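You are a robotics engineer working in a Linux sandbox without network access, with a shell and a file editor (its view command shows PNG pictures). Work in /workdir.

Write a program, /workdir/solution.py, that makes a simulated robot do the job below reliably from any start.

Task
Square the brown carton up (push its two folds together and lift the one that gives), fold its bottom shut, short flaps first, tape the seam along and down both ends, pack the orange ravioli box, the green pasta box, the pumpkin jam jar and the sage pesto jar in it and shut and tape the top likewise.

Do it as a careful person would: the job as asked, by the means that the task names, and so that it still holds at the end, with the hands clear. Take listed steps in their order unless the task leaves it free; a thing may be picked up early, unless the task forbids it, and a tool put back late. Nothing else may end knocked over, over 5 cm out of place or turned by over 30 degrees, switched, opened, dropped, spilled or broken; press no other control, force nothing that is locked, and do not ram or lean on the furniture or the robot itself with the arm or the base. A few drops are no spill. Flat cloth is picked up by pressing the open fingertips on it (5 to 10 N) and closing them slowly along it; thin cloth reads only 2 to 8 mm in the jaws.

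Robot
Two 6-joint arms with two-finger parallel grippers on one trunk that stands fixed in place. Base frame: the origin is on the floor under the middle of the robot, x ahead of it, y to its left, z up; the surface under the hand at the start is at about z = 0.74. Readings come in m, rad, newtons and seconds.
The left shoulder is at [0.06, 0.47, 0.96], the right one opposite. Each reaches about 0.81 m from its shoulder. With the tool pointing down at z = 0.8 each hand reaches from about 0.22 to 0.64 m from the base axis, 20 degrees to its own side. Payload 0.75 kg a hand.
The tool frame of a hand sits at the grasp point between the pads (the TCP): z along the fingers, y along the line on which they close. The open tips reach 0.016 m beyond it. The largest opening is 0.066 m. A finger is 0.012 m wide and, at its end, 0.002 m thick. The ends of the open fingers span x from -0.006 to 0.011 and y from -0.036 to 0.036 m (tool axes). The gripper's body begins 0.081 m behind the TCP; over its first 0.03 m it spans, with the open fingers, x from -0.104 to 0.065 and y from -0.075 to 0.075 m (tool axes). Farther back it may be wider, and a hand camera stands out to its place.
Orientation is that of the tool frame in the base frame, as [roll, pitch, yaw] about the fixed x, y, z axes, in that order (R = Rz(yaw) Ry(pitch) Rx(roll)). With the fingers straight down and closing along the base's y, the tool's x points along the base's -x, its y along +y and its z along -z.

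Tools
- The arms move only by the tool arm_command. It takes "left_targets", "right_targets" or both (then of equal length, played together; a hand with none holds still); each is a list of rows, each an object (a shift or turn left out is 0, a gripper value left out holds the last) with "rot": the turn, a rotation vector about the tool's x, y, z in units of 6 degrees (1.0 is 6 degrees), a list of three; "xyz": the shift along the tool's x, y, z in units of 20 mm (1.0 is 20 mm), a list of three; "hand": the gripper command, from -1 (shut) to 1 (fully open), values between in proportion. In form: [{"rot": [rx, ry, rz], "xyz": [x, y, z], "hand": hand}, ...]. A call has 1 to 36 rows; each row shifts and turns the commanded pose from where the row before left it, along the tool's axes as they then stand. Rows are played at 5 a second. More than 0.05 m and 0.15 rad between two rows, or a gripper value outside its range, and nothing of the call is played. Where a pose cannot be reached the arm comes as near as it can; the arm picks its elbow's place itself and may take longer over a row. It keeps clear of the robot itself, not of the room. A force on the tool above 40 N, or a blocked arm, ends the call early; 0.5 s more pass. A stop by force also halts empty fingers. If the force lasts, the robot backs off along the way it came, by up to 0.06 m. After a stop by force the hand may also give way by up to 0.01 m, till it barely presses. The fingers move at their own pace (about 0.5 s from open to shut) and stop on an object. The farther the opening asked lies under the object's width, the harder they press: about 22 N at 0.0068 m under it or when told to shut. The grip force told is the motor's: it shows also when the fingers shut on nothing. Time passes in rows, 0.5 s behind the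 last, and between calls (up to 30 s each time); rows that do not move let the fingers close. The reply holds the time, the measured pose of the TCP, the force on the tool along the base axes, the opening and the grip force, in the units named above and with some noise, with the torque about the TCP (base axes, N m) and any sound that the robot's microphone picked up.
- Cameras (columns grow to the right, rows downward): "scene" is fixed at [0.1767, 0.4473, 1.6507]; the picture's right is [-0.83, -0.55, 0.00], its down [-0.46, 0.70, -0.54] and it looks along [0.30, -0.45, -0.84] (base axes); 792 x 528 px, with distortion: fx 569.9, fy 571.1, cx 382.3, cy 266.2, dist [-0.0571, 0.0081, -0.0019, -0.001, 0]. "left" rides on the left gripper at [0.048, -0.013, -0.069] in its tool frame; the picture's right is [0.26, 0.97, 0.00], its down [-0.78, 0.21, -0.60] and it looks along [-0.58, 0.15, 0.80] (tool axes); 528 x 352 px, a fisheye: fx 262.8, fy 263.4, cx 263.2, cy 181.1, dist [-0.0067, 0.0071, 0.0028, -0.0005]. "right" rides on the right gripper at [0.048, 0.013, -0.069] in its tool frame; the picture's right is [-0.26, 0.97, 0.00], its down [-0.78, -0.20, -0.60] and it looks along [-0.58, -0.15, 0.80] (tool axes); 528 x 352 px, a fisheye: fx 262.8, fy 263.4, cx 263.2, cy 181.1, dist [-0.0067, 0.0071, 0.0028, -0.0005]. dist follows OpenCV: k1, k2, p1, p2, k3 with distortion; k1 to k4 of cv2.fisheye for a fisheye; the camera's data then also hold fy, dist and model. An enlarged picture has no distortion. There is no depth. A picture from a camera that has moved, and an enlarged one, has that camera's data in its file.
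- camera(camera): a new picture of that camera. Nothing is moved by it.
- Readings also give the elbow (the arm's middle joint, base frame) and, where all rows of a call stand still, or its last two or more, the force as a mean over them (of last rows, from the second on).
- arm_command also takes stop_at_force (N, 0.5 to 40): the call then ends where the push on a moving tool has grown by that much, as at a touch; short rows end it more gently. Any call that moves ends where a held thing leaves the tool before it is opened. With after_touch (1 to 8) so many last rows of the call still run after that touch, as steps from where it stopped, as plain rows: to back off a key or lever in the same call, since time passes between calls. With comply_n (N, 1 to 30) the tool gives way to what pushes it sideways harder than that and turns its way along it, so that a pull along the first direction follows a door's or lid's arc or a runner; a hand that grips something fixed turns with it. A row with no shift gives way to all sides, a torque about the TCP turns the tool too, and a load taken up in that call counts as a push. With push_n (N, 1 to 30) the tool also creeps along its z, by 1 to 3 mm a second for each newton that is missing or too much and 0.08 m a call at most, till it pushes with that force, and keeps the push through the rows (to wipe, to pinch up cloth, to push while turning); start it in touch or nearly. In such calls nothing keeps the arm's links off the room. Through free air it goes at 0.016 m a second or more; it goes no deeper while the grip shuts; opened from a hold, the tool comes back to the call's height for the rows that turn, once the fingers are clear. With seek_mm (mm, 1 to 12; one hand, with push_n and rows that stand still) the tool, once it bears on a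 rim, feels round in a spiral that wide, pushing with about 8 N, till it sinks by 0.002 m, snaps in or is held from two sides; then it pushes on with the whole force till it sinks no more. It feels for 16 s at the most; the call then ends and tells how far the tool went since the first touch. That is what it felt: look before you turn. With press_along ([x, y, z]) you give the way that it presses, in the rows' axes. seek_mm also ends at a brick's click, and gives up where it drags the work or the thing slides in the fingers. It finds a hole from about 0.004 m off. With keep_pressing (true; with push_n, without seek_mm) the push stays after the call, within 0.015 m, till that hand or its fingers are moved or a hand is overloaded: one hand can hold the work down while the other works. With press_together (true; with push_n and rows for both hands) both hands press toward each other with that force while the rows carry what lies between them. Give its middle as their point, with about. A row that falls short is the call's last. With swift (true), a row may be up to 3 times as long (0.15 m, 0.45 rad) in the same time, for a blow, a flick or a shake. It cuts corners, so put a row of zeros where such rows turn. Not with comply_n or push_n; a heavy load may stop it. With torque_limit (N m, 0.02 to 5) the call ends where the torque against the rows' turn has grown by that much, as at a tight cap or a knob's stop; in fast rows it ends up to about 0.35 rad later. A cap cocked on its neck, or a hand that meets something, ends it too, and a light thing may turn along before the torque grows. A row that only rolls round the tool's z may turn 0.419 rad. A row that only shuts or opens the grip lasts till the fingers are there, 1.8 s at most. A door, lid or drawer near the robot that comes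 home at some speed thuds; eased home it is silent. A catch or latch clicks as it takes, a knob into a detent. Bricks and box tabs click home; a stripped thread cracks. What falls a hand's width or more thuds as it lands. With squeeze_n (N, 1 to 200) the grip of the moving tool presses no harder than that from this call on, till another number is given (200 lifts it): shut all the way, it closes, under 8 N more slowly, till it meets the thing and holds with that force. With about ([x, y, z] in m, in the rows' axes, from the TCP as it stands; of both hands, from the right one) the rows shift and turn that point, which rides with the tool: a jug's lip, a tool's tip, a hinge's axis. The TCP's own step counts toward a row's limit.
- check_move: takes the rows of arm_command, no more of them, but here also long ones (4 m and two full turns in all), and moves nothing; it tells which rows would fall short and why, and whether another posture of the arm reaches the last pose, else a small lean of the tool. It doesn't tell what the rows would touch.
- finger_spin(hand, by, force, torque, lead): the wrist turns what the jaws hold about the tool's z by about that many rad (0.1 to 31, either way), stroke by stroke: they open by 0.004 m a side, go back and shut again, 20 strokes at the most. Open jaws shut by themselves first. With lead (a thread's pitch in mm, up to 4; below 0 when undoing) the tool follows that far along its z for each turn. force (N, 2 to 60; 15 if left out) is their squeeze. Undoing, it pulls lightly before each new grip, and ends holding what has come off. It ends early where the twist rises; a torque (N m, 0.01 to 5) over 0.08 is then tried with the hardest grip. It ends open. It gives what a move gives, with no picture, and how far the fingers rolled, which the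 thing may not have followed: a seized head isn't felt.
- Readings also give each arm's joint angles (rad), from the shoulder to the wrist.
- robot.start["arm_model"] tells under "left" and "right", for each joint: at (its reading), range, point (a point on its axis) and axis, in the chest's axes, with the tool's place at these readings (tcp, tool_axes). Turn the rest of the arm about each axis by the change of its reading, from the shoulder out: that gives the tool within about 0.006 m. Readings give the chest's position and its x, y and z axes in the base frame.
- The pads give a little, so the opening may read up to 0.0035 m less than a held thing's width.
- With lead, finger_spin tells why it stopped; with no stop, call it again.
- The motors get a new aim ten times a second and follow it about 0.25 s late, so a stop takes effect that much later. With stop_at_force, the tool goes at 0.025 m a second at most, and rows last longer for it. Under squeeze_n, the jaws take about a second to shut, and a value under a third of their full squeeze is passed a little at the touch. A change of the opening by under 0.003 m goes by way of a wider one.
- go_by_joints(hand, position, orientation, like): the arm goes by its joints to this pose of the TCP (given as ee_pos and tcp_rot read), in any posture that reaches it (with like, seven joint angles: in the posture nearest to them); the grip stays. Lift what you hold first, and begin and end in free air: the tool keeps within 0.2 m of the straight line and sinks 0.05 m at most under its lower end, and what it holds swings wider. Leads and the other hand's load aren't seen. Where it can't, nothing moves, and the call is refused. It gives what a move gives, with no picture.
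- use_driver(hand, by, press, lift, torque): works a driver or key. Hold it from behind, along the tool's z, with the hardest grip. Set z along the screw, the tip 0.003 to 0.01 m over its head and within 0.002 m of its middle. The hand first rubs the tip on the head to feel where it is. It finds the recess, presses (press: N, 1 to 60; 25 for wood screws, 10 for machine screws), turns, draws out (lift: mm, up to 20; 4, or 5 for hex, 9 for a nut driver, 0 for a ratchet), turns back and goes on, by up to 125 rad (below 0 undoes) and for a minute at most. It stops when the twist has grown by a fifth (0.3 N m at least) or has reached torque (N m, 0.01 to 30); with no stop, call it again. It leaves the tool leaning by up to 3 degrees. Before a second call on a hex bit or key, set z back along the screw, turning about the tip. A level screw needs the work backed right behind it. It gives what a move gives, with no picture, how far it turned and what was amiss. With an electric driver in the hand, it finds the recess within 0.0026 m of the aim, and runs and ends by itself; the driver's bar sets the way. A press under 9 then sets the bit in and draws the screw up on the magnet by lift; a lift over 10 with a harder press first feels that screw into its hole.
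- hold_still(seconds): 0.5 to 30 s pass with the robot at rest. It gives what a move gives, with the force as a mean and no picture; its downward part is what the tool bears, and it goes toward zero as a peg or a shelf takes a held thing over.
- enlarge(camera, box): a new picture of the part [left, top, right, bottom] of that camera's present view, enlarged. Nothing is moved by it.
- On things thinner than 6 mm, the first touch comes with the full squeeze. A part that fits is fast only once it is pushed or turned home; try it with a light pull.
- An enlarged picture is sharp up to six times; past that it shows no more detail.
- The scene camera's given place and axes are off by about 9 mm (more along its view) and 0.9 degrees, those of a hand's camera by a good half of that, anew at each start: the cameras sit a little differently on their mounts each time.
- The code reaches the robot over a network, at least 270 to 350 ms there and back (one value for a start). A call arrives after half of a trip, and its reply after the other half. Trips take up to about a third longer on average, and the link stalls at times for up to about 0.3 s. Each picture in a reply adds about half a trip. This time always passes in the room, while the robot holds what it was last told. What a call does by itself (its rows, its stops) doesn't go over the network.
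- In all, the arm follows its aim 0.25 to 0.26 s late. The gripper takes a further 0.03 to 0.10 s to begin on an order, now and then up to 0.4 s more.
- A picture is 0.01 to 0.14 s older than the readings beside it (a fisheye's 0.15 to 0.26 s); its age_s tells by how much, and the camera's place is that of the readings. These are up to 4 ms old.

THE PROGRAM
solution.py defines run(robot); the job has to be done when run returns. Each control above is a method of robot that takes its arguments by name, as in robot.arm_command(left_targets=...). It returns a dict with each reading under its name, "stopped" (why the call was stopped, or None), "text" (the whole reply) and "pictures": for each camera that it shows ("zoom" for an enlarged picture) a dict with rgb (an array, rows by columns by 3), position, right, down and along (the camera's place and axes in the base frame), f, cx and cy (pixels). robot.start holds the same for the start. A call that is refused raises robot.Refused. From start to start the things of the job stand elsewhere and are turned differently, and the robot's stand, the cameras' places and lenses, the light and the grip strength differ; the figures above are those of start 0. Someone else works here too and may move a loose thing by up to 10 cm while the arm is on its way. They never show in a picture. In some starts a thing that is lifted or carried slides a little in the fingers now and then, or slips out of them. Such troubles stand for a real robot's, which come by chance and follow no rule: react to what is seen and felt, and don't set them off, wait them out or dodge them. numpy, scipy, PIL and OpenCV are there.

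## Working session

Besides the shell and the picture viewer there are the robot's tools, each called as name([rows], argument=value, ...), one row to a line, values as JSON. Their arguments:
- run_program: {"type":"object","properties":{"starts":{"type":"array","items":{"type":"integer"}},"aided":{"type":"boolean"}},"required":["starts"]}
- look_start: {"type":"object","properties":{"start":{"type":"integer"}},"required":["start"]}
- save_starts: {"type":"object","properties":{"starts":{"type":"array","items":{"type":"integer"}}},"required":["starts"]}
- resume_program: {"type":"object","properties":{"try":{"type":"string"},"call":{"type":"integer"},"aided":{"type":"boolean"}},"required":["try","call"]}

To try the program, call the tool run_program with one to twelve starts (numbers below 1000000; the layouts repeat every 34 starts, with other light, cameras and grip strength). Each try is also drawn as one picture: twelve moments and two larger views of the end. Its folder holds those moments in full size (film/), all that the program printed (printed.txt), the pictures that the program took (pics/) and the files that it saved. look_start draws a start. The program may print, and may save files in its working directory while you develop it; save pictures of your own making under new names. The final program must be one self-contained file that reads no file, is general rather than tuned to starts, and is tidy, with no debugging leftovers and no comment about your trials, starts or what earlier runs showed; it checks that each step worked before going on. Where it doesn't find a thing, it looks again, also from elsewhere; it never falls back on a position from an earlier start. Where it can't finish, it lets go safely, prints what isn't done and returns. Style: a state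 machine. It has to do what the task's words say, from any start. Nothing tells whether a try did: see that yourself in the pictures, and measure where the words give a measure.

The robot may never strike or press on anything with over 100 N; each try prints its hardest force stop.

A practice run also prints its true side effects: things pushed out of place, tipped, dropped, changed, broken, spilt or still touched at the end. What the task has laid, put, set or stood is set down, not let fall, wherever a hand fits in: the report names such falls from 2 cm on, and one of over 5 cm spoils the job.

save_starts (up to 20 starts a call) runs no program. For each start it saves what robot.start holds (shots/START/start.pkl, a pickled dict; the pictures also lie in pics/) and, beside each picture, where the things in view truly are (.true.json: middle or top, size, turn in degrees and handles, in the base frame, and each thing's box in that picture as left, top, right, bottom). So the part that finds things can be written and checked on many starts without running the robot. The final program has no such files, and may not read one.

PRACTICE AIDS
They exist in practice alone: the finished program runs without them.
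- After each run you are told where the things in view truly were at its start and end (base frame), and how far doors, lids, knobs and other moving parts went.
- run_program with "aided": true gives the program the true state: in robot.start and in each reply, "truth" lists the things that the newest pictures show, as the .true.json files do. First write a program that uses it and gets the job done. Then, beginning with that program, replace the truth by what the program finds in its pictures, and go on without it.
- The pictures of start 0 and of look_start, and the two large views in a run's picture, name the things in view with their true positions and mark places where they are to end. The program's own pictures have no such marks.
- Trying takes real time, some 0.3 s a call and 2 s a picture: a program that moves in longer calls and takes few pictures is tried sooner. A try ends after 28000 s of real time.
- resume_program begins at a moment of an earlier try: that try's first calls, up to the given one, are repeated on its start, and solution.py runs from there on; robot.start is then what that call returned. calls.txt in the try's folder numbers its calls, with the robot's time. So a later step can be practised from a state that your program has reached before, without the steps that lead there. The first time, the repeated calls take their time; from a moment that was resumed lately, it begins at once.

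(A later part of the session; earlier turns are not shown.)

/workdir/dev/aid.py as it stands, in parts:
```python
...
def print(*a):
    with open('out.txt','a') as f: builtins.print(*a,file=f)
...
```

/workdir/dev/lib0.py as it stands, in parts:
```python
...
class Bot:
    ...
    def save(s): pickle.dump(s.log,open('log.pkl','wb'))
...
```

run_program(starts=[100,101,102,103,104,105,106,107,108,109,110,111], aided=false)

```text
start 100: the program ran to its end; ended at 879 s after 477 calls; force stops 0; side effects: none; picture: runs/068_start100/film.png
truly, at the start (base frame, m): brown carton middle [0.462, -0.161, 0.742], turned -109.0 degrees; orange ravioli box middle [0.431, 0.05, 0.768], turned -177.0 degrees; brown carton inside top [0.42, -0.147, 0.818], turned -109.0 degrees; green pasta box middle [0.426, 0.145, 0.768], turned -177.0 degrees; pumpkin jam jar middle [0.469, 0.253, 0.772], turned -177.0 degrees; sage pesto jar middle [0.373, 0.248, 0.772], turned -177.0 degrees; brown carton left bottom flap middle [0.394, -0.1, 0.748], turned to 0.0 degrees (shut 90.0, open 0.0); brown carton front bottom flap middle [0.379, -0.132, 0.742], turned to 0.0 degrees (shut 90.0, open 0.0); gift board middle [0.426, 0.155, 0.744], turned -177.0 degrees; brown carton back bottom flap middle [0.329, -0.273, 0.751], turned to 0.0 degrees (shut 90.0, open 0.0); brown carton left wall middle [0.474, -0.128, 0.748], turned to 2.0 degrees (shut 90.0, open 0.0); brown carton right bottom flap middle [0.321, -0.308, 0.744], turned to -0.0 degrees (shut 90.0, open 0.0); brown carton back wall middle [0.413, -0.303, 0.751], turned to 178.0 degrees (shut 90.0, open 0.0); brown carton left top flap middle [0.554, -0.156, 0.748], turned to 0.0 degrees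 (shut 90.0, open 0.0); brown carton front top flap middle [0.546, -0.191, 0.742], turned to 0.0 degrees (shut 90.0, open 0.0); brown carton back top flap middle [0.497, -0.332, 0.751], turned to 0.0 degrees (shut 90.0, open 0.0)
truly, at the end (base frame, m): brown carton middle [0.392, -0.183, 0.895], turned -44.0 degrees; orange ravioli box middle [0.42, 0.071, 0.768], turned 179.0 degrees; green pasta box middle [0.426, 0.146, 0.768], turned -177.0 degrees; pumpkin jam jar middle [0.469, 0.253, 0.772], turned -177.0 degrees; sage pesto jar middle [0.373, 0.248, 0.772], turned -177.0 degrees; brown carton front top flap middle [0.331, -0.247, 0.896], turned to -0.4 degrees (shut 90.0, open 0.0); brown carton right top flap middle [0.414, -0.321, 0.819], turned to 1.4 degrees (shut 90.0, open 0.0); brown carton left top flap middle [0.254, -0.168, 0.818], turned to 1.3 degrees (shut 90.0, open 0.0); brown carton back top flap middle [0.332, -0.247, 0.743], turned to 1.2 degrees (shut 90.0, open 0.0); brown carton front bottom flap middle [0.454, -0.118, 0.894], turned to 1.5 degrees (shut 90.0, open 0.0); red tape gun middle [0.46, -0.584, 0.769], turned -14.0 degrees; brown carton left wall middle [0.312, -0.106, 0.818], turned to 89.6 degrees (shut 90.0, open 0.0); brown carton back wall middle [0.393, -0.183, 0.742], turned to 90.4 degrees (shut 90.0, open 0.0); brown carton left bottom flap middle [0.378, -0.09, 0.819], turned to 74.1 degrees (shut 90.0, open 0.0); gift board middle [0.426, 0.156, 0.744], turned -177.0 degrees
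truly, parts that move: brown carton left bottom flap turns from 90 (shut) to 0 (open) degrees: 0 at the start, 0 to 128.5 on the way, 74.1 at the end; brown carton front bottom flap turns from 90 (shut) to 0 (open) degrees: 0 at the start, -2.4 to 9.6 on the way, 1.5 at the end; brown carton back bottom flap turns from 90 (shut) to 0 (open) degrees: 0 at the start, -9.2 to 67.6 on the way, 10.9 at the end; brown carton left wall turns from 90 (shut) to 0 (open) degrees: 2 at the start, 2 to 135 on the way, 89.6 at the end; brown carton right bottom flap turns from 90 (shut) to 0 (open) degrees: -0 at the start, -0 to 130.6 on the way, 77 at the end; brown carton back wall turns from 90 (shut) to 0 (open) degrees: 178 at the start, 45 to 178 on the way, 90.4 at the end; brown carton left top flap turns from 90 (shut) to 0 (open) degrees: 0 at the start, -0.1 to 7.8 on the way, 1.3 at the end; brown carton front top flap turns from 90 (shut) to 0 (open) degrees: 0 at the start, -1.3 to 4 on the way, -0.4 at the end
fold_far_flap: a long flap jams
fold_far_flap: the far flap is not shut
fold_far_flap: a long flap jams
fold_far_flap: a long flap jams
review: the carton is not to be seen
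review: the carton is not to be seen
review: the carton is not to be seen
review: the carton is not to be seen
review: the carton is not to be seen
review: the carton is not to be seen
review: the carton is not to be seen
review: the carton is not to be seen
Not done: its bottom is not shut and taped; the orange ravioli box is not packed; the green pasta box is not packed; the pumpkin jam jar is not packed; the sage pesto jar is not packed; its top is not shut and taped

start 101: the program ran to its end; ended at 3596 s after 2182 calls; force stops 6, the hardest at 40 N; side effects: none; picture: runs/068_start101/film.png
truly, at the start (base frame, m): brown carton middle [0.421, -0.151, 0.742], turned -102.0 degrees; orange ravioli box middle [0.557, 0.245, 0.768], turned -48.0 degrees; brown carton inside top [0.377, -0.142, 0.818], turned -102.0 degrees; green pasta box middle [0.487, 0.182, 0.768], turned -48.0 degrees; pumpkin jam jar middle [0.377, 0.147, 0.772], turned -48.0 degrees; sage pesto jar middle [0.441, 0.076, 0.772], turned -48.0 degrees; brown carton left bottom flap middle [0.345, -0.1, 0.748], turned to 0.0 degrees (shut 90.0, open 0.0); brown carton front bottom flap middle [0.334, -0.133, 0.742], turned to 0.0 degrees (shut 90.0, open 0.0); gift board middle [0.479, 0.175, 0.744], turned -48.0 degrees; brown carton left wall middle [0.428, -0.117, 0.748], turned to 2.0 degrees (shut 90.0, open 0.0); brown carton back bottom flap middle [0.304, -0.28, 0.751], turned to 0.0 degrees (shut 90.0, open 0.0); brown carton right bottom flap middle [0.301, -0.315, 0.744], turned to -0.0 degrees (shut 90.0, open 0.0); brown carton back wall middle [0.391, -0.298, 0.751], turned to 178.0 degrees (shut 90.0, open 0.0); brown carton left top flap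 middle [0.511, -0.134, 0.748], turned to 0.0 degrees (shut 90.0, open 0.0); brown carton front top flap middle [0.508, -0.169, 0.742], turned to 0.0 degrees (shut 90.0, open 0.0); brown carton right wall middle [0.384, -0.332, 0.744], turned to 2.0 degrees (shut 90.0, open 0.0)
truly, at the end (base frame, m): brown carton middle [0.388, -0.117, 0.792], turned -34.0 degrees; brown carton back top flap middle [0.323, -0.213, 0.846], turned to 85.1 degrees (shut 90.0, open 0.0); brown carton back wall middle [0.302, -0.245, 0.792], turned to 89.9 degrees (shut 90.0, open 0.0); brown carton right top flap middle [0.406, -0.222, 0.839], turned to 89.6 degrees (shut 90.0, open 0.0); red tape gun middle [0.439, -0.488, 0.769], turned 13.0 degrees; brown carton left top flap middle [0.283, -0.14, 0.839], turned to 89.6 degrees (shut 90.0, open 0.0); brown carton front top flap middle [0.366, -0.149, 0.844], turned to 89.2 degrees (shut 90.0, open 0.0); brown carton right wall middle [0.438, -0.243, 0.792], turned to 90.1 degrees (shut 90.0, open 0.0); brown carton left wall middle [0.252, -0.119, 0.792], turned to 90.1 degrees (shut 90.0, open 0.0); gift board middle [0.479, 0.175, 0.744], turned -48.0 degrees
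truly, parts that move: brown carton left bottom flap turns from 90 (shut) to 0 (open) degrees: 0 at the start, 0 to 128.4 on the way, 89.7 at the end; brown carton front bottom flap turns from 90 (shut) to 0 (open) degrees: 0 at the start, -2 to 90.4 on the way, 90 at the end; brown carton left wall turns from 90 (shut) to 0 (open) degrees: 2 at the start, 2 to 135 on the way, 90.1 at the end; brown carton back bottom flap turns from 90 (shut) to 0 (open) degrees: 0 at the start, -2.6 to 90.8 on the way, 90 at the end; brown carton right bottom flap turns from 90 (shut) to 0 (open) degrees: -0 at the start, -0 to 125.2 on the way, 89.7 at the end; brown carton back wall turns from 90 (shut) to 0 (open) degrees: 178 at the start, 45 to 178 on the way, 89.9 at the end; brown carton left top flap turns from 90 (shut) to 0 (open) degrees: 0 at the start, 0 to 131.4 on the way, 89.6 at the end; brown carton front top flap turns from 90 (shut) to 0 (open) degrees: 0 at the start, -119.2 to 90.7 on the way, 89.2 at the end
bring_near: the orange ravioli box slipped out
fold_far_flap: a long flap jams
Not done: the tape on the bottom has gaps; the tape on the top has gaps

start 102: the program ran to its end; ended at 2000 s after 1063 calls; force stops 2, the hardest at 40 N; side effects: none; picture: runs/068_start102/film.png
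truly, at the start (base frame, m): orange ravioli box middle [0.463, 0.136, 0.768], turned 169.0 degrees; brown carton inside top [0.455, -0.132, 0.818], turned -97.0 degrees; green pasta box middle [0.481, 0.229, 0.768], turned 169.0 degrees; pumpkin jam jar middle [0.549, 0.323, 0.772], turned 169.0 degrees; sage pesto jar middle [0.454, 0.342, 0.772], turned 169.0 degrees; brown carton left bottom flap middle [0.419, -0.092, 0.748], turned to 0.0 degrees (shut 90.0, open 0.0); brown carton front bottom flap middle [0.411, -0.127, 0.742], turned to 0.0 degrees (shut 90.0, open 0.0); brown carton back bottom flap middle [0.392, -0.275, 0.751], turned to 0.0 degrees (shut 90.0, open 0.0); brown carton left wall middle [0.503, -0.103, 0.748], turned to 2.0 degrees (shut 90.0, open 0.0); gift board middle [0.483, 0.239, 0.744], turned 169.0 degrees; brown carton right bottom flap middle [0.392, -0.311, 0.744], turned to -0.0 degrees (shut 90.0, open 0.0); brown carton back wall middle [0.481, -0.286, 0.751], turned to 178.0 degrees (shut 90.0, open 0.0); brown carton right wall middle [0.476, -0.322, 0.744], turned to 2.0 degrees (shut 90.0, open 0.0); brown carton left top flap middle [0.588, -0.113, 0.748], turned to 0.0 degrees (shut 90.0, open 0.0); brown carton front top flap middle [0.587, -0.149, 0.742], turned to 0.0 degrees (shut 90.0, open 0.0); brown carton back top flap middle [0.569, -0.297, 0.751], turned to 0.0 degrees (shut 90.0, open 0.0)
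truly, at the end (base frame, m): brown carton middle [0.453, -0.114, 0.792], turned -58.0 degrees; brown carton back top flap middle [0.358, -0.179, 0.843], turned to 89.7 degrees (shut 90.0, open 0.0); brown carton back wall middle [0.325, -0.199, 0.792], turned to 92.2 degrees (shut 90.0, open 0.0); brown carton right wall middle [0.448, -0.252, 0.792], turned to 87.8 degrees (shut 90.0, open 0.0); red tape gun middle [0.45, -0.495, 0.769], turned 2.0 degrees; brown carton front top flap middle [0.42, -0.134, 0.843], turned to 90.3 degrees (shut 90.0, open 0.0); brown carton left top flap middle [0.351, -0.093, 0.839], turned to 90.0 degrees (shut 90.0, open 0.0); gift board middle [0.483, 0.239, 0.744], turned 169.0 degrees
truly, parts that move: brown carton left bottom flap turns from 90 (shut) to 0 (open) degrees: 0 at the start, 0 to 136.1 on the way, 89.7 at the end; brown carton front bottom flap turns from 90 (shut) to 0 (open) degrees: 0 at the start, -1.7 to 90.3 on the way, 90 at the end; brown carton back bottom flap turns from 90 (shut) to 0 (open) degrees: 0 at the start, -7.9 to 90.6 on the way, 90 at the end; brown carton left wall turns from 90 (shut) to 0 (open) degrees: 2 at the start, 2 to 135 on the way, 87.8 at the end; brown carton right bottom flap turns from 90 (shut) to 0 (open) degrees: -0 at the start, -0 to 130.3 on the way, 89.7 at the end; brown carton back wall turns from 90 (shut) to 0 (open) degrees: 178 at the start, 45 to 178 on the way, 92.2 at the end; brown carton right wall turns from 90 (shut) to 0 (open) degrees: 2 at the start, 2 to 135 on the way, 87.8 at the end; brown carton left top flap turns from 90 (shut) to 0 (open) degrees: 0 at the start, 0 to 132.2 on the way, 90 at the end
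bring_near: something is in a hand's way
Done.

start 103: the program ran to its end; ended at 1829 s after 966 calls; force stops 1, the hardest at 40 N; side effects: none; picture: runs/068_start103/film.png
truly, at the start (base frame, m): brown carton middle [0.34, -0.163, 0.742], turned -75.0 degrees; orange ravioli box middle [0.569, 0.083, 0.768], turned -94.0 degrees; brown carton inside top [0.297, -0.175, 0.818], turned -75.0 degrees; green pasta box middle [0.474, 0.089, 0.768], turned -94.0 degrees; pumpkin jam jar middle [0.373, 0.145, 0.772], turned -94.0 degrees; sage pesto jar middle [0.366, 0.049, 0.772], turned -94.0 degrees; brown carton back wall middle [0.38, -0.307, 0.751], turned to 178.0 degrees (shut 90.0, open 0.0); brown carton back top flap middle [0.466, -0.284, 0.751], turned to 0.0 degrees (shut 90.0, open 0.0); brown carton back bottom flap middle [0.294, -0.331, 0.751], turned to 0.0 degrees (shut 90.0, open 0.0); brown carton front top flap middle [0.426, -0.139, 0.742], turned to 0.0 degrees (shut 90.0, open 0.0); brown carton left wall middle [0.331, -0.129, 0.748], turned to 2.0 degrees (shut 90.0, open 0.0); brown carton left top flap middle [0.413, -0.106, 0.748], turned to 0.0 degrees (shut 90.0, open 0.0); brown carton front bottom flap middle [0.255, -0.186, 0.742], turned to 0.0 degrees (shut 90.0, open 0.0); brown carton left bottom flap middle [0.249, -0.151, 0.748], turned to 0.0 degrees (shut 90.0, open 0.0); gift board middle [0.464, 0.09, 0.744], turned -94.0 degrees; carton leaflet middle [0.676, -0.268, 0.873], turned -105.0 degrees
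truly, at the end (base frame, m): brown carton middle [0.43, -0.107, 0.792], turned -54.0 degrees; brown carton back top flap middle [0.339, -0.179, 0.843], turned to 89.8 degrees (shut 90.0, open 0.0); brown carton right top flap middle [0.412, -0.214, 0.839], turned to 90.0 degrees (shut 90.0, open 0.0); brown carton back wall middle [0.308, -0.201, 0.792], turned to 91.5 degrees (shut 90.0, open 0.0); brown carton right wall middle [0.435, -0.244, 0.792], turned to 88.5 degrees (shut 90.0, open 0.0); red tape gun middle [0.354, -0.606, 0.769], turned 5.0 degrees; brown carton front top flap middle [0.399, -0.13, 0.843], turned to 90.3 degrees (shut 90.0, open 0.0); brown carton left top flap middle [0.326, -0.094, 0.839], turned to 90.0 degrees (shut 90.0, open 0.0); brown carton left wall middle [0.302, -0.064, 0.792], turned to 88.5 degrees (shut 90.0, open 0.0)
truly, parts that move: brown carton back wall turns from 90 (shut) to 0 (open) degrees: 178 at the start, 45 to 178 on the way, 91.5 at the end; brown carton back top flap turns from 90 (shut) to 0 (open) degrees: 0 at the start, -2 to 90.3 on the way, 89.8 at the end; brown carton back bottom flap turns from 90 (shut) to 0 (open) degrees: 0 at the start, -8.5 to 90.6 on the way, 90 at the end; brown carton front top flap turns from 90 (shut) to 0 (open) degrees: 0 at the start, -100.9 to 90.9 on the way, 90.3 at the end; brown carton left wall turns from 90 (shut) to 0 (open) degrees: 2 at the start, 2 to 135 on the way, 88.5 at the end; brown carton left top flap turns from 90 (shut) to 0 (open) degrees: 0 at the start, 0 to 132.1 on the way, 90 at the end; brown carton front bottom flap turns from 90 (shut) to 0 (open) degrees: 0 at the start, -1.9 to 90.3 on the way, 90 at the end; brown carton left bottom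 flap turns from 90 (shut) to 0 (open) degrees: 0 at the start, 0 to 135.5 on the way, 89.7 at the end
fetch_gun: the tape gun is not held right
Done.

start 104: the program ran to its end; ended at 1646 s after 853 calls; force stops 0; side effects: none; picture: runs/068_start104/film.png
truly, at the start (base frame, m): orange ravioli box middle [0.513, 0.098, 0.768], turned -179.0 degrees; brown carton inside top [0.43, -0.11, 0.818], turned -90.0 degrees; green pasta box middle [0.511, 0.193, 0.768], turned -179.0 degrees; pumpkin jam jar middle [0.557, 0.299, 0.772], turned -179.0 degrees; sage pesto jar middle [0.461, 0.297, 0.772], turned -179.0 degrees; brown carton left bottom flap middle [0.39, -0.075, 0.748], turned to 0.0 degrees (shut 90.0, open 0.0); brown carton front bottom flap middle [0.386, -0.11, 0.742], turned to 0.0 degrees (shut 90.0, open 0.0); brown carton left wall middle [0.475, -0.075, 0.748], turned to 2.0 degrees (shut 90.0, open 0.0); brown carton back bottom flap middle [0.386, -0.26, 0.751], turned to 0.0 degrees (shut 90.0, open 0.0); brown carton back wall middle [0.475, -0.26, 0.751], turned to 178.0 degrees (shut 90.0, open 0.0); brown carton left top flap middle [0.56, -0.075, 0.748], turned to 0.0 degrees (shut 90.0, open 0.0); brown carton front top flap middle [0.564, -0.11, 0.742], turned to 0.0 degrees (shut 90.0, open 0.0); brown carton right wall middle [0.475, -0.295, 0.744], turned to 2.0 degrees (shut 90.0, open 0.0); gift board middle [0.511, 0.203, 0.744], turned -179.0 degrees; brown carton back top flap middle [0.564, -0.26, 0.751], turned to 0.0 degrees (shut 90.0, open 0.0)
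truly, at the end (base frame, m): brown carton middle [0.437, -0.139, 0.792], turned -56.0 degrees; brown carton back top flap middle [0.34, -0.202, 0.843], turned to 89.6 degrees (shut 90.0, open 0.0); brown carton right top flap middle [0.415, -0.242, 0.839], turned to 90.0 degrees (shut 90.0, open 0.0); brown carton back wall middle [0.309, -0.224, 0.792], turned to 89.1 degrees (shut 90.0, open 0.0); brown carton right wall middle [0.436, -0.274, 0.792], turned to 90.9 degrees (shut 90.0, open 0.0); brown carton front top flap middle [0.406, -0.161, 0.843], turned to 90.3 degrees (shut 90.0, open 0.0); brown carton left top flap middle [0.331, -0.121, 0.839], turned to 90.0 degrees (shut 90.0, open 0.0); red tape gun middle [0.513, -0.485, 0.769], turned 10.0 degrees; brown carton left wall middle [0.31, -0.089, 0.792], turned to 90.9 degrees (shut 90.0, open 0.0)
truly, parts that move: brown carton left bottom flap turns from 90 (shut) to 0 (open) degrees: 0 at the start, 0 to 129.7 on the way, 89.7 at the end; brown carton front bottom flap turns from 90 (shut) to 0 (open) degrees: 0 at the start, -1.6 to 90.4 on the way, 90 at the end; brown carton left wall turns from 90 (shut) to 0 (open) degrees: 2 at the start, 2 to 135 on the way, 90.9 at the end; brown carton back bottom flap turns from 90 (shut) to 0 (open) degrees: 0 at the start, -7 to 90.7 on the way, 90 at the end; brown carton back wall turns from 90 (shut) to 0 (open) degrees: 178 at the start, 45 to 178 on the way, 89.1 at the end; brown carton left top flap turns from 90 (shut) to 0 (open) degrees: 0 at the start, 0 to 132.1 on the way, 90 at the end; brown carton front top flap turns from 90 (shut) to 0 (open) degrees: 0 at the start, -109.4 to 90.7 on the way, 90.3 at the end; brown carton right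 wall turns from 90 (shut) to 0 (open) degrees: 2 at the start, 2 to 135 on the way, 90.9 at the end
fold_far_flap: a long flap jams
Done.

start 105: the program ran to its end; ended at 1940 s after 1064 calls; force stops 2, the hardest at 41 N; side effects: none; picture: runs/068_start105/film.png
truly, at the start (base frame, m): brown carton middle [0.4, -0.055, 0.742], turned -106.0 degrees; orange ravioli box middle [0.375, 0.212, 0.768], turned 131.0 degrees; brown carton inside top [0.357, -0.043, 0.818], turned -106.0 degrees; green pasta box middle [0.446, 0.275, 0.768], turned 131.0 degrees; pumpkin jam jar middle [0.557, 0.307, 0.772], turned 131.0 degrees; sage pesto jar middle [0.494, 0.38, 0.772], turned 131.0 degrees; gift board middle [0.454, 0.281, 0.744], turned 131.0 degrees; brown carton left bottom flap middle [0.328, 0.002, 0.748], turned to 0.0 degrees (shut 90.0, open 0.0); brown carton front bottom flap middle [0.315, -0.03, 0.742], turned to 0.0 degrees (shut 90.0, open 0.0); brown carton left wall middle [0.41, -0.021, 0.748], turned to 2.0 degrees (shut 90.0, open 0.0); brown carton back bottom flap middle [0.274, -0.175, 0.751], turned to 0.0 degrees (shut 90.0, open 0.0); brown carton back wall middle [0.359, -0.199, 0.751], turned to 178.0 degrees (shut 90.0, open 0.0); brown carton left top flap middle [0.492, -0.044, 0.748], turned to 0.0 degrees (shut 90.0, open 0.0); brown carton right bottom flap middle [0.268, -0.209, 0.744], turned to -0.0 degrees (shut 90.0, open 0.0); brown carton front top flap middle [0.486, -0.079, 0.742], turned to 0.0 degrees (shut 90.0, open 0.0); brown carton right wall middle [0.35, -0.233, 0.744], turned to 2.0 degrees (shut 90.0, open 0.0)
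truly, at the end (base frame, m): brown carton middle [0.365, -0.08, 0.792], turned -42.0 degrees; orange ravioli box middle [0.254, -0.097, 0.767], turned -131.0 degrees; green pasta box middle [0.369, -0.186, 0.767], turned 49.0 degrees; pumpkin jam jar middle [0.332, -0.113, 0.767], turned 119.0 degrees; sage pesto jar middle [0.281, -0.169, 0.767], turned 98.0 degrees; brown carton back top flap middle [0.264, -0.196, 0.881], turned to -1.1 degrees (shut 90.0, open 0.0); brown carton right top flap middle [0.37, -0.187, 0.842], turned to 85.5 degrees (shut 90.0, open 0.0); brown carton back wall middle [0.264, -0.196, 0.792], turned to 90.5 degrees (shut 90.0, open 0.0); red tape gun middle [0.448, -0.443, 0.769], turned -16.0 degrees; brown carton right wall middle [0.398, -0.212, 0.792], turned to 89.5 degrees (shut 90.0, open 0.0); brown carton front top flap middle [0.349, -0.099, 0.872], turned to 41.1 degrees (shut 90.0, open 0.0); gift board middle [0.454, 0.281, 0.744], turned 131.0 degrees; brown carton left top flap middle [0.26, -0.089, 0.841], turned to 86.6 degrees (shut 90.0, open 0.0); brown carton right bottom flap middle [0.37, -0.187, 0.745], turned to 89.7 degrees (shut 90.0, open 0.0); brown carton back bottom flap middle [0.289, -0.167, 0.742], turned to 90.0 degrees (shut 90.0, open 0.0)
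truly, parts that move: brown carton left bottom flap turns from 90 (shut) to 0 (open) degrees: 0 at the start, 0 to 127.6 on the way, 89.7 at the end; brown carton front bottom flap turns from 90 (shut) to 0 (open) degrees: 0 at the start, -2 to 90.3 on the way, 90 at the end; brown carton left wall turns from 90 (shut) to 0 (open) degrees: 2 at the start, 2 to 135 on the way, 89.5 at the end; brown carton back bottom flap turns from 90 (shut) to 0 (open) degrees: 0 at the start, -7.6 to 90.7 on the way, 90 at the end; brown carton back wall turns from 90 (shut) to 0 (open) degrees: 178 at the start, 45 to 178 on the way, 90.5 at the end; brown carton left top flap turns from 90 (shut) to 0 (open) degrees: 0 at the start, 0 to 128.9 on the way, 86.6 at the end; brown carton right bottom flap turns from 90 (shut) to 0 (open) degrees: -0 at the start, -0 to 128.7 on the way, 89.7 at the end; brown carton front top flap turns from 90 (shut) to 0 (open) degrees: 0 at the start, -112.1 to 90.3 on the way, 41.1 at the end
turn_over: turning stopped
pack: the sage pesto jar slipped out
fold_far_flap: a long flap jams
fold_far_flap: the far flap is not shut
line_up: something is in a hand's way
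line_up: something is in a hand's way
line_up: something is in a hand's way
line_up: something is in a hand's way
line_up: something is in a hand's way
line_up: something is in a hand's way
line_up: something is in a hand's way
line_up: something is in a hand's way
Not done: its top is not shut and taped

start 106: the program ran to its end; ended at 1759 s after 925 calls; force stops 0; side effects: none; picture: runs/068_start106/film.png
truly, at the start (base frame, m): brown carton middle [0.47, -0.127, 0.742], turned -105.0 degrees; orange ravioli box middle [0.471, 0.219, 0.768], turned 102.0 degrees; brown carton inside top [0.427, -0.115, 0.818], turned -105.0 degrees; green pasta box middle [0.564, 0.238, 0.768], turned 102.0 degrees; pumpkin jam jar middle [0.677, 0.212, 0.772], turned 102.0 degrees; sage pesto jar middle [0.657, 0.307, 0.772], turned 102.0 degrees; brown carton front bottom flap middle [0.384, -0.103, 0.742], turned to 0.0 degrees (shut 90.0, open 0.0); brown carton left bottom flap middle [0.397, -0.071, 0.748], turned to 0.0 degrees (shut 90.0, open 0.0); brown carton back bottom flap middle [0.345, -0.248, 0.751], turned to 0.0 degrees (shut 90.0, open 0.0); brown carton left wall middle [0.479, -0.093, 0.748], turned to 2.0 degrees (shut 90.0, open 0.0); brown carton back wall middle [0.431, -0.271, 0.751], turned to 178.0 degrees (shut 90.0, open 0.0); brown carton left top flap middle [0.561, -0.115, 0.748], turned to 0.0 degrees (shut 90.0, open 0.0); brown carton front top flap middle [0.555, -0.15, 0.742], turned to 0.0 degrees (shut 90.0, open 0.0); brown carton back top flap middle [0.516, -0.295, 0.751], turned to 0.0 degrees (shut 90.0, open 0.0); gift board middle [0.574, 0.24, 0.744], turned 102.0 degrees; red tape gun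 middle [0.429, -0.448, 0.769], turned -17.0 degrees
truly, at the end (base frame, m): brown carton middle [0.445, -0.107, 0.792], turned -53.0 degrees; brown carton back top flap middle [0.354, -0.178, 0.843], turned to 89.7 degrees (shut 90.0, open 0.0); red tape gun middle [0.438, -0.441, 0.769], turned -19.0 degrees; brown carton back wall middle [0.324, -0.201, 0.792], turned to 90.6 degrees (shut 90.0, open 0.0); brown carton front top flap middle [0.415, -0.13, 0.843], turned to 90.3 degrees (shut 90.0, open 0.0); brown carton left top flap middle [0.34, -0.095, 0.839], turned to 90.0 degrees (shut 90.0, open 0.0)
truly, parts that move: brown carton front bottom flap turns from 90 (shut) to 0 (open) degrees: 0 at the start, -2.1 to 90.3 on the way, 90 at the end; brown carton left bottom flap turns from 90 (shut) to 0 (open) degrees: 0 at the start, 0 to 124.5 on the way, 89.7 at the end; brown carton back bottom flap turns from 90 (shut) to 0 (open) degrees: 0 at the start, -10.2 to 90.7 on the way, 90 at the end; brown carton left wall turns from 90 (shut) to 0 (open) degrees: 2 at the start, 2 to 135 on the way, 89.4 at the end; brown carton back wall turns from 90 (shut) to 0 (open) degrees: 178 at the start, 45 to 178 on the way, 90.6 at the end; brown carton left top flap turns from 90 (shut) to 0 (open) degrees: 0 at the start, 0 to 132.1 on the way, 90 at the end; brown carton front top flap turns from 90 (shut) to 0 (open) degrees: 0 at the start, -115.3 to 90.9 on the way, 90.3 at the end; brown carton back top flap turns from 90 (shut) to 0 (open) degrees: 0 at the start, -1.8 to 90.4 on the way, 89.7 at the end
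Done.

start 107: the program ran to its end; ended at 1743 s after 965 calls; force stops 1, the hardest at 40 N; side effects: none; picture: runs/068_start107/film.png
truly, at the start (base frame, m): brown carton middle [0.338, -0.118, 0.742], turned -107.0 degrees; orange ravioli box middle [0.347, 0.359, 0.768], turned 3.0 degrees; brown carton inside top [0.295, -0.105, 0.818], turned -107.0 degrees; green pasta box middle [0.352, 0.264, 0.768], turned 3.0 degrees; pumpkin jam jar middle [0.311, 0.157, 0.772], turned 3.0 degrees; sage pesto jar middle [0.407, 0.162, 0.772], turned 3.0 degrees; brown carton left wall middle [0.348, -0.085, 0.748], turned to 2.0 degrees (shut 90.0, open 0.0); brown carton left bottom flap middle [0.267, -0.06, 0.748], turned to 0.0 degrees (shut 90.0, open 0.0); gift board middle [0.353, 0.254, 0.744], turned 3.0 degrees; brown carton left top flap middle [0.429, -0.11, 0.748], turned to 0.0 degrees (shut 90.0, open 0.0); brown carton front bottom flap middle [0.253, -0.093, 0.742], turned to 0.0 degrees (shut 90.0, open 0.0); brown carton front top flap middle [0.423, -0.144, 0.742], turned to 0.0 degrees (shut 90.0, open 0.0); brown carton back wall middle [0.294, -0.262, 0.751], turned to 178.0 degrees (shut 90.0, open 0.0); brown carton back bottom flap middle [0.209, -0.236, 0.751], turned to 0.0 degrees (shut 90.0, open 0.0); brown carton back top flap middle [0.379, -0.288, 0.751], turned to 0.0 degrees (shut 90.0, open 0.0); brown carton right wall middle [0.284, -0.296, 0.744], turned to 2.0 degrees (shut 90.0, open 0.0)
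truly, at the end (base frame, m): brown carton middle [0.414, -0.089, 0.792], turned -55.0 degrees; red tape gun middle [0.381, -0.486, 0.769], turned 7.0 degrees; brown carton right top flap middle [0.394, -0.195, 0.839], turned to 89.7 degrees (shut 90.0, open 0.0); brown carton back top flap middle [0.32, -0.158, 0.843], turned to 89.6 degrees (shut 90.0, open 0.0); brown carton back wall middle [0.289, -0.18, 0.792], turned to 90.9 degrees (shut 90.0, open 0.0); brown carton right wall middle [0.416, -0.226, 0.792], turned to 89.1 degrees (shut 90.0, open 0.0); gift board middle [0.353, 0.254, 0.744], turned 3.0 degrees; brown carton front top flap middle [0.382, -0.111, 0.843], turned to 89.4 degrees (shut 90.0, open 0.0); brown carton left top flap middle [0.309, -0.074, 0.839], turned to 89.7 degrees (shut 90.0, open 0.0)
truly, parts that move: brown carton left wall turns from 90 (shut) to 0 (open) degrees: 2 at the start, 2 to 135 on the way, 89.1 at the end; brown carton left bottom flap turns from 90 (shut) to 0 (open) degrees: 0 at the start, 0 to 138.2 on the way, 89.7 at the end; brown carton left top flap turns from 90 (shut) to 0 (open) degrees: 0 at the start, -0.2 to 132.2 on the way, 89.7 at the end; brown carton front bottom flap turns from 90 (shut) to 0 (open) degrees: 0 at the start, -2 to 90.4 on the way, 90 at the end; brown carton front top flap turns from 90 (shut) to 0 (open) degrees: 0 at the start, -99.9 to 90.8 on the way, 89.4 at the end; brown carton back wall turns from 90 (shut) to 0 (open) degrees: 178 at the start, 45 to 178 on the way, 90.9 at the end; brown carton back bottom flap turns from 90 (shut) to 0 (open) degrees: 0 at the start, -9.1 to 90.9 on the way, 90 at the end; brown carton back top flap turns from 90 (shut) to 0 (open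) degrees: 0 at the start, -3.3 to 90.4 on the way, 89.6 at the end
Done.

start 108: the program ran to its end; ended at 1769 s after 929 calls; force stops 2, the hardest at 40 N; side effects: none; picture: runs/068_start108/film.png
truly, at the start (base frame, m): brown carton middle [0.398, -0.121, 0.742], turned -104.0 degrees; orange ravioli box middle [0.371, 0.139, 0.768], turned 132.0 degrees; brown carton inside top [0.354, -0.111, 0.818], turned -104.0 degrees; green pasta box middle [0.442, 0.202, 0.768], turned 132.0 degrees; pumpkin jam jar middle [0.552, 0.237, 0.772], turned 132.0 degrees; sage pesto jar middle [0.488, 0.308, 0.772], turned 132.0 degrees; gift board middle [0.449, 0.209, 0.744], turned 132.0 degrees; brown carton left bottom flap middle [0.323, -0.067, 0.748], turned to 0.0 degrees (shut 90.0, open 0.0); brown carton front bottom flap middle [0.311, -0.1, 0.742], turned to 0.0 degrees (shut 90.0, open 0.0); brown carton left wall middle [0.406, -0.087, 0.748], turned to 2.0 degrees (shut 90.0, open 0.0); brown carton back bottom flap middle [0.276, -0.246, 0.751], turned to 0.0 degrees (shut 90.0, open 0.0); brown carton left top flap middle [0.489, -0.107, 0.748], turned to 0.0 degrees (shut 90.0, open 0.0); brown carton back wall middle [0.362, -0.267, 0.751], turned to 178.0 degrees (shut 90.0, open 0.0); brown carton right bottom flap middle [0.271, -0.281, 0.744], turned to -0.0 degrees (shut 90.0, open 0.0); brown carton front top flap middle [0.484, -0.142, 0.742], turned to 0.0 degrees (shut 90.0, open 0.0); brown carton right wall middle [0.354, -0.301, 0.744], turned to 2.0 degrees (shut 90.0, open 0.0)
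truly, at the end (base frame, m): brown carton middle [0.403, -0.102, 0.792], turned -51.0 degrees; brown carton back top flap middle [0.312, -0.174, 0.843], turned to 90.3 degrees (shut 90.0, open 0.0); brown carton back wall middle [0.282, -0.198, 0.792], turned to 89.6 degrees (shut 90.0, open 0.0); brown carton right wall middle [0.413, -0.237, 0.792], turned to 90.4 degrees (shut 90.0, open 0.0); brown carton front top flap middle [0.373, -0.126, 0.843], turned to 90.0 degrees (shut 90.0, open 0.0); red tape gun middle [0.47, -0.528, 0.769], turned 29.0 degrees; brown carton left top flap middle [0.296, -0.093, 0.839], turned to 90.0 degrees (shut 90.0, open 0.0); gift board middle [0.449, 0.209, 0.744], turned 132.0 degrees
truly, parts that move: brown carton left bottom flap turns from 90 (shut) to 0 (open) degrees: 0 at the start, 0 to 130.8 on the way, 89.7 at the end; brown carton front bottom flap turns from 90 (shut) to 0 (open) degrees: 0 at the start, -2.1 to 90.3 on the way, 90 at the end; brown carton left wall turns from 90 (shut) to 0 (open) degrees: 2 at the start, 2 to 135 on the way, 90.4 at the end; brown carton back bottom flap turns from 90 (shut) to 0 (open) degrees: 0 at the start, -6.1 to 90.6 on the way, 90 at the end; brown carton left top flap turns from 90 (shut) to 0 (open) degrees: 0 at the start, 0 to 129.6 on the way, 90 at the end; brown carton back wall turns from 90 (shut) to 0 (open) degrees: 178 at the start, 45 to 178 on the way, 89.6 at the end; brown carton right bottom flap turns from 90 (shut) to 0 (open) degrees: -0 at the start, -0 to 126.8 on the way, 89.7 at the end; brown carton front top flap turns from 90 (shut) to 0 (open) degrees: 0 at the start, -110.6 to 90.8 on the way, 90 at the end
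turn_over: turning stopped
fold_far_flap: a long flap jams
tape_start: no tape sticks to the flaps
fold_far_flap: something is in a hand's way
fold_far_flap: something is in a hand's way
fold_far_flap: something is in a hand's way
fold_far_flap: something is in a hand's way
fold_far_flap: something is in a hand's way
fold_far_flap: giving up on the long flaps
Not done: its top is not shut and taped

start 109: the program ran to its end; ended at 2738 s after 1365 calls; force stops 0; side effects: none; picture: runs/068_start109/film.png
truly, at the start (base frame, m): brown carton middle [0.425, -0.06, 0.742], turned -90.0 degrees; orange ravioli box middle [0.363, 0.263, 0.768], turned 76.0 degrees; brown carton inside top [0.38, -0.06, 0.818], turned -90.0 degrees; green pasta box middle [0.455, 0.239, 0.768], turned 76.0 degrees; pumpkin jam jar middle [0.545, 0.167, 0.772], turned 76.0 degrees; sage pesto jar middle [0.569, 0.26, 0.772], turned 76.0 degrees; brown carton left bottom flap middle [0.34, -0.025, 0.748], turned to 0.0 degrees (shut 90.0, open 0.0); brown carton front bottom flap middle [0.336, -0.06, 0.742], turned to 0.0 degrees (shut 90.0, open 0.0); brown carton left wall middle [0.425, -0.025, 0.748], turned to 2.0 degrees (shut 90.0, open 0.0); brown carton back bottom flap middle [0.336, -0.21, 0.751], turned to 0.0 degrees (shut 90.0, open 0.0); brown carton left top flap middle [0.51, -0.025, 0.748], turned to 0.0 degrees (shut 90.0, open 0.0); brown carton front top flap middle [0.514, -0.06, 0.742], turned to 0.0 degrees (shut 90.0, open 0.0); brown carton back wall middle [0.425, -0.21, 0.751], turned to 178.0 degrees (shut 90.0, open 0.0); brown carton right bottom flap middle [0.34, -0.245, 0.744], turned to -0.0 degrees (shut 90.0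, open 0.0); gift board middle [0.465, 0.237, 0.744], turned 76.0 degrees; brown carton right wall middle [0.425, -0.245, 0.744], turned to 2.0 degrees (shut 90.0, open 0.0)
truly, at the end (base frame, m): brown carton middle [0.425, -0.085, 0.792], turned -53.0 degrees; brown carton back top flap middle [0.337, -0.159, 0.843], turned to 89.3 degrees (shut 90.0, open 0.0); brown carton right top flap middle [0.409, -0.193, 0.839], turned to 90.0 degrees (shut 90.0, open 0.0); brown carton back wall middle [0.306, -0.183, 0.792], turned to 92.2 degrees (shut 90.0, open 0.0); red tape gun middle [0.462, -0.45, 0.769], turned -7.0 degrees; brown carton right wall middle [0.433, -0.223, 0.792], turned to 87.8 degrees (shut 90.0, open 0.0); brown carton front top flap middle [0.395, -0.108, 0.843], turned to 90.3 degrees (shut 90.0, open 0.0); brown carton left top flap middle [0.322, -0.074, 0.839], turned to 90.0 degrees (shut 90.0, open 0.0); gift board middle [0.465, 0.237, 0.744], turned 76.0 degrees
truly, parts that move: brown carton left bottom flap turns from 90 (shut) to 0 (open) degrees: 0 at the start, 0 to 127.6 on the way, 89.7 at the end; brown carton front bottom flap turns from 90 (shut) to 0 (open) degrees: 0 at the start, -2.1 to 90.3 on the way, 90 at the end; brown carton left wall turns from 90 (shut) to 0 (open) degrees: 2 at the start, 2 to 135 on the way, 87.8 at the end; brown carton back bottom flap turns from 90 (shut) to 0 (open) degrees: 0 at the start, -10.6 to 90.7 on the way, 90 at the end; brown carton left top flap turns from 90 (shut) to 0 (open) degrees: 0 at the start, -0.9 to 132.2 on the way, 90 at the end; brown carton front top flap turns from 90 (shut) to 0 (open) degrees: 0 at the start, -108 to 90.6 on the way, 90.3 at the end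; brown carton back wall turns from 90 (shut) to 0 (open) degrees: 178 at the start, 45 to 178 on the way, 92.2 at the end; brown carton right bottom flap turns from 90 (shut) to 0 (open) degrees: -0 at the start, -0 to 130.4 on the way, 89.7 at the end
fold_far_flap: a long flap jams
Done.

start 110: the program ran to its end; ended at 3604 s after 2122 calls; force stops 0; side effects: none; picture: runs/068_start110/film.png
truly, at the start (base frame, m): brown carton middle [0.476, -0.154, 0.742], turned -93.0 degrees; orange ravioli box middle [0.605, 0.077, 0.768], turned -165.0 degrees; brown carton inside top [0.431, -0.152, 0.818], turned -93.0 degrees; green pasta box middle [0.581, 0.168, 0.768], turned -165.0 degrees; pumpkin jam jar middle [0.6, 0.282, 0.772], turned -165.0 degrees; sage pesto jar middle [0.507, 0.257, 0.772], turned -165.0 degrees; brown carton left bottom flap middle [0.393, -0.115, 0.748], turned to 0.0 degrees (shut 90.0, open 0.0); brown carton front bottom flap middle [0.387, -0.15, 0.742], turned to 0.0 degrees (shut 90.0, open 0.0); brown carton left wall middle [0.478, -0.119, 0.748], turned to 2.0 degrees (shut 90.0, open 0.0); brown carton back bottom flap middle [0.38, -0.3, 0.751], turned to 0.0 degrees (shut 90.0, open 0.0); gift board middle [0.578, 0.178, 0.744], turned -165.0 degrees; brown carton back wall middle [0.469, -0.304, 0.751], turned to 178.0 degrees (shut 90.0, open 0.0); brown carton left top flap middle [0.562, -0.123, 0.748], turned to 0.0 degrees (shut 90.0, open 0.0)
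truly, at the end (base frame, m): brown carton middle [0.44, -0.135, 0.792], turned -59.0 degrees; brown carton back top flap middle [0.344, -0.2, 0.843], turned to 90.2 degrees (shut 90.0, open 0.0); brown carton right top flap middle [0.413, -0.241, 0.839], turned to 90.0 degrees (shut 90.0, open 0.0); brown carton back wall middle [0.312, -0.22, 0.792], turned to 92.3 degrees (shut 90.0, open 0.0); brown carton right wall middle [0.434, -0.273, 0.792], turned to 87.7 degrees (shut 90.0, open 0.0); brown carton front top flap middle [0.407, -0.155, 0.843], turned to 90.3 degrees (shut 90.0, open 0.0); brown carton left top flap middle [0.338, -0.114, 0.839], turned to 90.0 degrees (shut 90.0, open 0.0); brown carton left wall middle [0.317, -0.082, 0.792], turned to 87.7 degrees (shut 90.0, open 0.0); red tape gun middle [0.536, -0.55, 0.769], turned -21.0 degrees
truly, parts that move: brown carton left bottom flap turns from 90 (shut) to 0 (open) degrees: 0 at the start, 0 to 127.4 on the way, 89.9 at the end; brown carton front bottom flap turns from 90 (shut) to 0 (open) degrees: 0 at the start, -2.3 to 90.3 on the way, 90.2 at the end; brown carton left wall turns from 90 (shut) to 0 (open) degrees: 2 at the start, 2 to 135 on the way, 87.7 at the end; brown carton back bottom flap turns from 90 (shut) to 0 (open) degrees: 0 at the start, -11.7 to 90.6 on the way, 90.1 at the end; brown carton back wall turns from 90 (shut) to 0 (open) degrees: 178 at the start, 45 to 178 on the way, 92.3 at the end; brown carton left top flap turns from 90 (shut) to 0 (open) degrees: 0 at the start, 0 to 132.1 on the way, 90 at the end; brown carton right wall turns from 90 (shut) to 0 (open) degrees: 2 at the start, 2 to 135 on the way, 87.7 at the end; brown carton front top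 flap turns from 90 (shut) to 0 (open) degrees: 0 at the start, -100 to 90.5 on the way, 90.3 at the end
bring_near: the sage pesto jar slipped out
Not done: the tape on the bottom has gaps

start 111: the program ran to its end; ended at 1773 s after 908 calls; force stops 3, the hardest at 40 N; side effects: none; picture: runs/068_start111/film.png
truly, at the start (base frame, m): brown carton middle [0.432, -0.074, 0.742], turned -103.0 degrees; orange ravioli box middle [0.586, 0.259, 0.768], turned -73.0 degrees; brown carton inside top [0.389, -0.064, 0.818], turned -103.0 degrees; green pasta box middle [0.495, 0.231, 0.768], turned -73.0 degrees; pumpkin jam jar middle [0.38, 0.245, 0.772], turned -73.0 degrees; sage pesto jar middle [0.409, 0.154, 0.772], turned -73.0 degrees; brown carton left bottom flap middle [0.357, -0.021, 0.748], turned to 0.0 degrees (shut 90.0, open 0.0); gift board middle [0.485, 0.228, 0.744], turned -73.0 degrees; brown carton front bottom flap middle [0.346, -0.054, 0.742], turned to 0.0 degrees (shut 90.0, open 0.0); brown carton back bottom flap middle [0.312, -0.2, 0.751], turned to 0.0 degrees (shut 90.0, open 0.0); brown carton left wall middle [0.44, -0.04, 0.748], turned to 2.0 degrees (shut 90.0, open 0.0); brown carton right bottom flap middle [0.308, -0.236, 0.744], turned to -0.0 degrees (shut 90.0, open 0.0); brown carton back wall middle [0.399, -0.22, 0.751], turned to 178.0 degrees (shut 90.0, open 0.0); brown carton right wall middle [0.391, -0.255, 0.744], turned to 2.0 degrees (shut 90.0, open 0.0); brown carton left top flap middle [0.523, -0.059, 0.748], turned to 0.0 degrees (shut 90.0, open 0.0); brown carton front top flap middle [0.519, -0.094, 0.742], turned to 0.0 degrees (shut 90.0, open 0.0)
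truly, at the end (base frame, m): brown carton middle [0.365, -0.089, 0.792], turned -40.0 degrees; orange ravioli box middle [0.258, -0.107, 0.767], turned -132.0 degrees; brown carton inside top [0.316, -0.148, 0.748], turned -40.0 degrees; green pasta box middle [0.369, -0.193, 0.767], turned -132.0 degrees; pumpkin jam jar middle [0.338, -0.122, 0.767], turned -52.0 degrees; sage pesto jar middle [0.292, -0.18, 0.767], turned -36.0 degrees; brown carton back top flap middle [0.271, -0.209, 0.881], turned to 1.3 degrees (shut 90.0, open 0.0); brown carton right top flap middle [0.374, -0.199, 0.847], turned to 77.9 degrees (shut 90.0, open 0.0); brown carton back wall middle [0.271, -0.21, 0.792], turned to 92.3 degrees (shut 90.0, open 0.0); brown carton right wall middle [0.403, -0.222, 0.792], turned to 87.7 degrees (shut 90.0, open 0.0); brown carton front top flap middle [0.363, -0.092, 0.881], turned to 6.2 degrees (shut 90.0, open 0.0); brown carton left top flap middle [0.263, -0.101, 0.842], turned to 85.9 degrees (shut 90.0, open 0.0); brown carton right bottom flap middle [0.373, -0.198, 0.745], turned to 89.7 degrees (shut 90.0, open 0.0); red tape gun middle [0.527, -0.399, 0.769], turned -1.0 degrees; gift board middle [0.488, 0.234, 0.744], turned -74.0 degrees; brown carton left wall middle [0.232, -0.077, 0.792], turned to 87.7 degrees (shut 90.0, open 0.0)
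truly, parts that move: brown carton left bottom flap turns from 90 (shut) to 0 (open) degrees: 0 at the start, -0.4 to 119.9 on the way, 89.7 at the end; brown carton front bottom flap turns from 90 (shut) to 0 (open) degrees: 0 at the start, -2.2 to 90.3 on the way, 90 at the end; brown carton back bottom flap turns from 90 (shut) to 0 (open) degrees: 0 at the start, -9.6 to 90.7 on the way, 90 at the end; brown carton left wall turns from 90 (shut) to 0 (open) degrees: 2 at the start, 2 to 135 on the way, 87.7 at the end; brown carton right bottom flap turns from 90 (shut) to 0 (open) degrees: -0 at the start, -0 to 127.8 on the way, 89.7 at the end; brown carton back wall turns from 90 (shut) to 0 (open) degrees: 178 at the start, 45 to 178 on the way, 92.3 at the end; brown carton right wall turns from 90 (shut) to 0 (open) degrees: 2 at the start, 2 to 135 on the way, 87.7 at the end; brown carton left top flap turns from 90 (shut) to 0 (open) degrees: 0 at the start, 0 to 124.6 on the way, 85.9 at the end
bring_near: the sage pesto jar slipped out
fold_far_flap: a long flap jams
fold_far_flap: the far flap is not shut
line_up: something is in a hand's way
line_up: something is in a hand's way
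line_up: something is in a hand's way
line_up: something is in a hand's way
fold_far_flap: a long flap jams
line_up: something is in a hand's way
line_up: something is in a hand's way
line_up: something is in a hand's way
line_up: something is in a hand's way
Not done: its top is not shut and taped
```

```bash
cd /workdir; ls runs/068_start105 runs/068_start105/film | head -30; for s in 105 111 108; do echo "-- $s"; tail -32 runs/068_start$s/calls.txt | cut -c1-190; done; python3 - <<'E'
from PIL import Image, ImageDraw
S=[102,103,104,106,107,109,108,110,101]
ims=[Image.open(f'runs/068_start{s}/film.png').convert('RGB') for s in S]; print(ims[0].size)
w,h=ims[0].size
W=Image.new('RGB',(1980,1320))
import glob
for j,s in enumerate(S):
    f=sorted(glob.glob(f'runs/068_start{s}/film/*'))[-1]
    im=Image.open(f).convert('RGB'); im=im.resize((660,440)); ImageDraw.Draw(im).text((4,4),str(s),fill=(0,255,0),font_size=22); W.paste(im,((j%3)*660,(j//3)*440))
W.save('tmp/a.png')
E
```

```text
runs/068_start105:
calls.txt
film
film.png
pics
printed.txt
solution.py

runs/068_start105/film:
00_0s.png
01_35s.png
02_110s.png
03_222s.png
04_314s.png
05_479s.png
06_657s.png
07_1003s.png
08_1174s.png
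09_1371s.png
10_1689s.png
11_1940s.png
-- 105
1033 1881.9 s camera
1034 1882.3 s camera
1035 1885.0 s arm_command
1036 1887.8 s arm_command
1037 1888.8 s arm_command
1038 1890.4 s arm_command
1039 1892.0 s arm_command
1040 1894.0 s arm_command
1041 1895.6 s arm_command
1042 1898.9 s arm_command
1043 1902.2 s arm_command
1044 1902.5 s camera
1045 1903.0 s camera
1046 1905.5 s arm_command
1047 1908.2 s arm_command
1048 1909.2 s arm_command
1049 1910.8 s arm_command
1050 1911.8 s arm_command
1051 1913.8 s arm_command
1052 1915.5 s arm_command
1053 1918.7 s arm_command
1054 1922.2 s arm_command
1055 1922.6 s camera
1056 1923.1 s camera
1057 1925.9 s arm_command
1058 1928.5 s arm_command
1059 1929.5 s arm_command
1060 1931.2 s arm_command
1061 1932.8 s arm_command
1062 1934.8 s arm_command
1063 1936.4 s arm_command
1064 1939.6 s arm_command
-- 111
877 1712.6 s camera
878 1713.0 s camera
879 1715.7 s arm_command
880 1718.3 s arm_command
881 1719.3 s arm_command
882 1721.0 s arm_command
883 1722.7 s arm_command
884 1724.8 s arm_command
885 1726.4 s arm_command
886 1729.8 s arm_command
887 1733.1 s arm_command
888 1733.4 s camera
889 1733.9 s camera
890 1736.8 s arm_command
891 1739.7 s arm_command
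892 1740.8 s arm_command
893 1742.5 s arm_command
894 1744.2 s arm_command
895 1746.2 s arm_command
896 1748.1 s arm_command
897 1751.5 s arm_command
898 1754.9 s arm_command
899 1755.3 s camera
900 1755.8 s camera
901 1758.8 s arm_command
902 1761.5 s arm_command
903 1762.6 s arm_command
904 1764.2 s arm_command
905 1765.3 s arm_command
906 1767.5 s arm_command
907 1769.4 s arm_command
908 1772.8 s arm_command
-- 108
898 1703.7 s arm_command
899 1705.8 s arm_command
900 1709.3 s arm_command
901 1712.8 s arm_command
902 1713.2 s camera
903 1713.8 s camera
904 1716.8 s arm_command
905 1720.0 s arm_command
906 1721.1 s arm_command
907 1722.8 s arm_command
908 1724.5 s arm_command
909 1726.6 s arm_command
910 1728.7 s arm_command
911 1732.2 s arm_command
912 1735.8 s arm_command
913 1736.2 s camera
914 1736.7 s camera
915 1739.3 s arm_command
916 1742.4 s arm_command
917 1743.5 s arm_command
918 1745.2 s arm_command
919 1746.8 s arm_command
920 1748.9 s arm_command
921 1751.0 s arm_command
922 1754.7 s arm_command
923 1758.0 s arm_command
924 1758.4 s camera
925 1759.0 s camera
926 1761.5 s arm_command
927 1763.1 s arm_command
928 1765.2 s arm_command
929 1768.5 s arm_command
(1280, 1000)
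```

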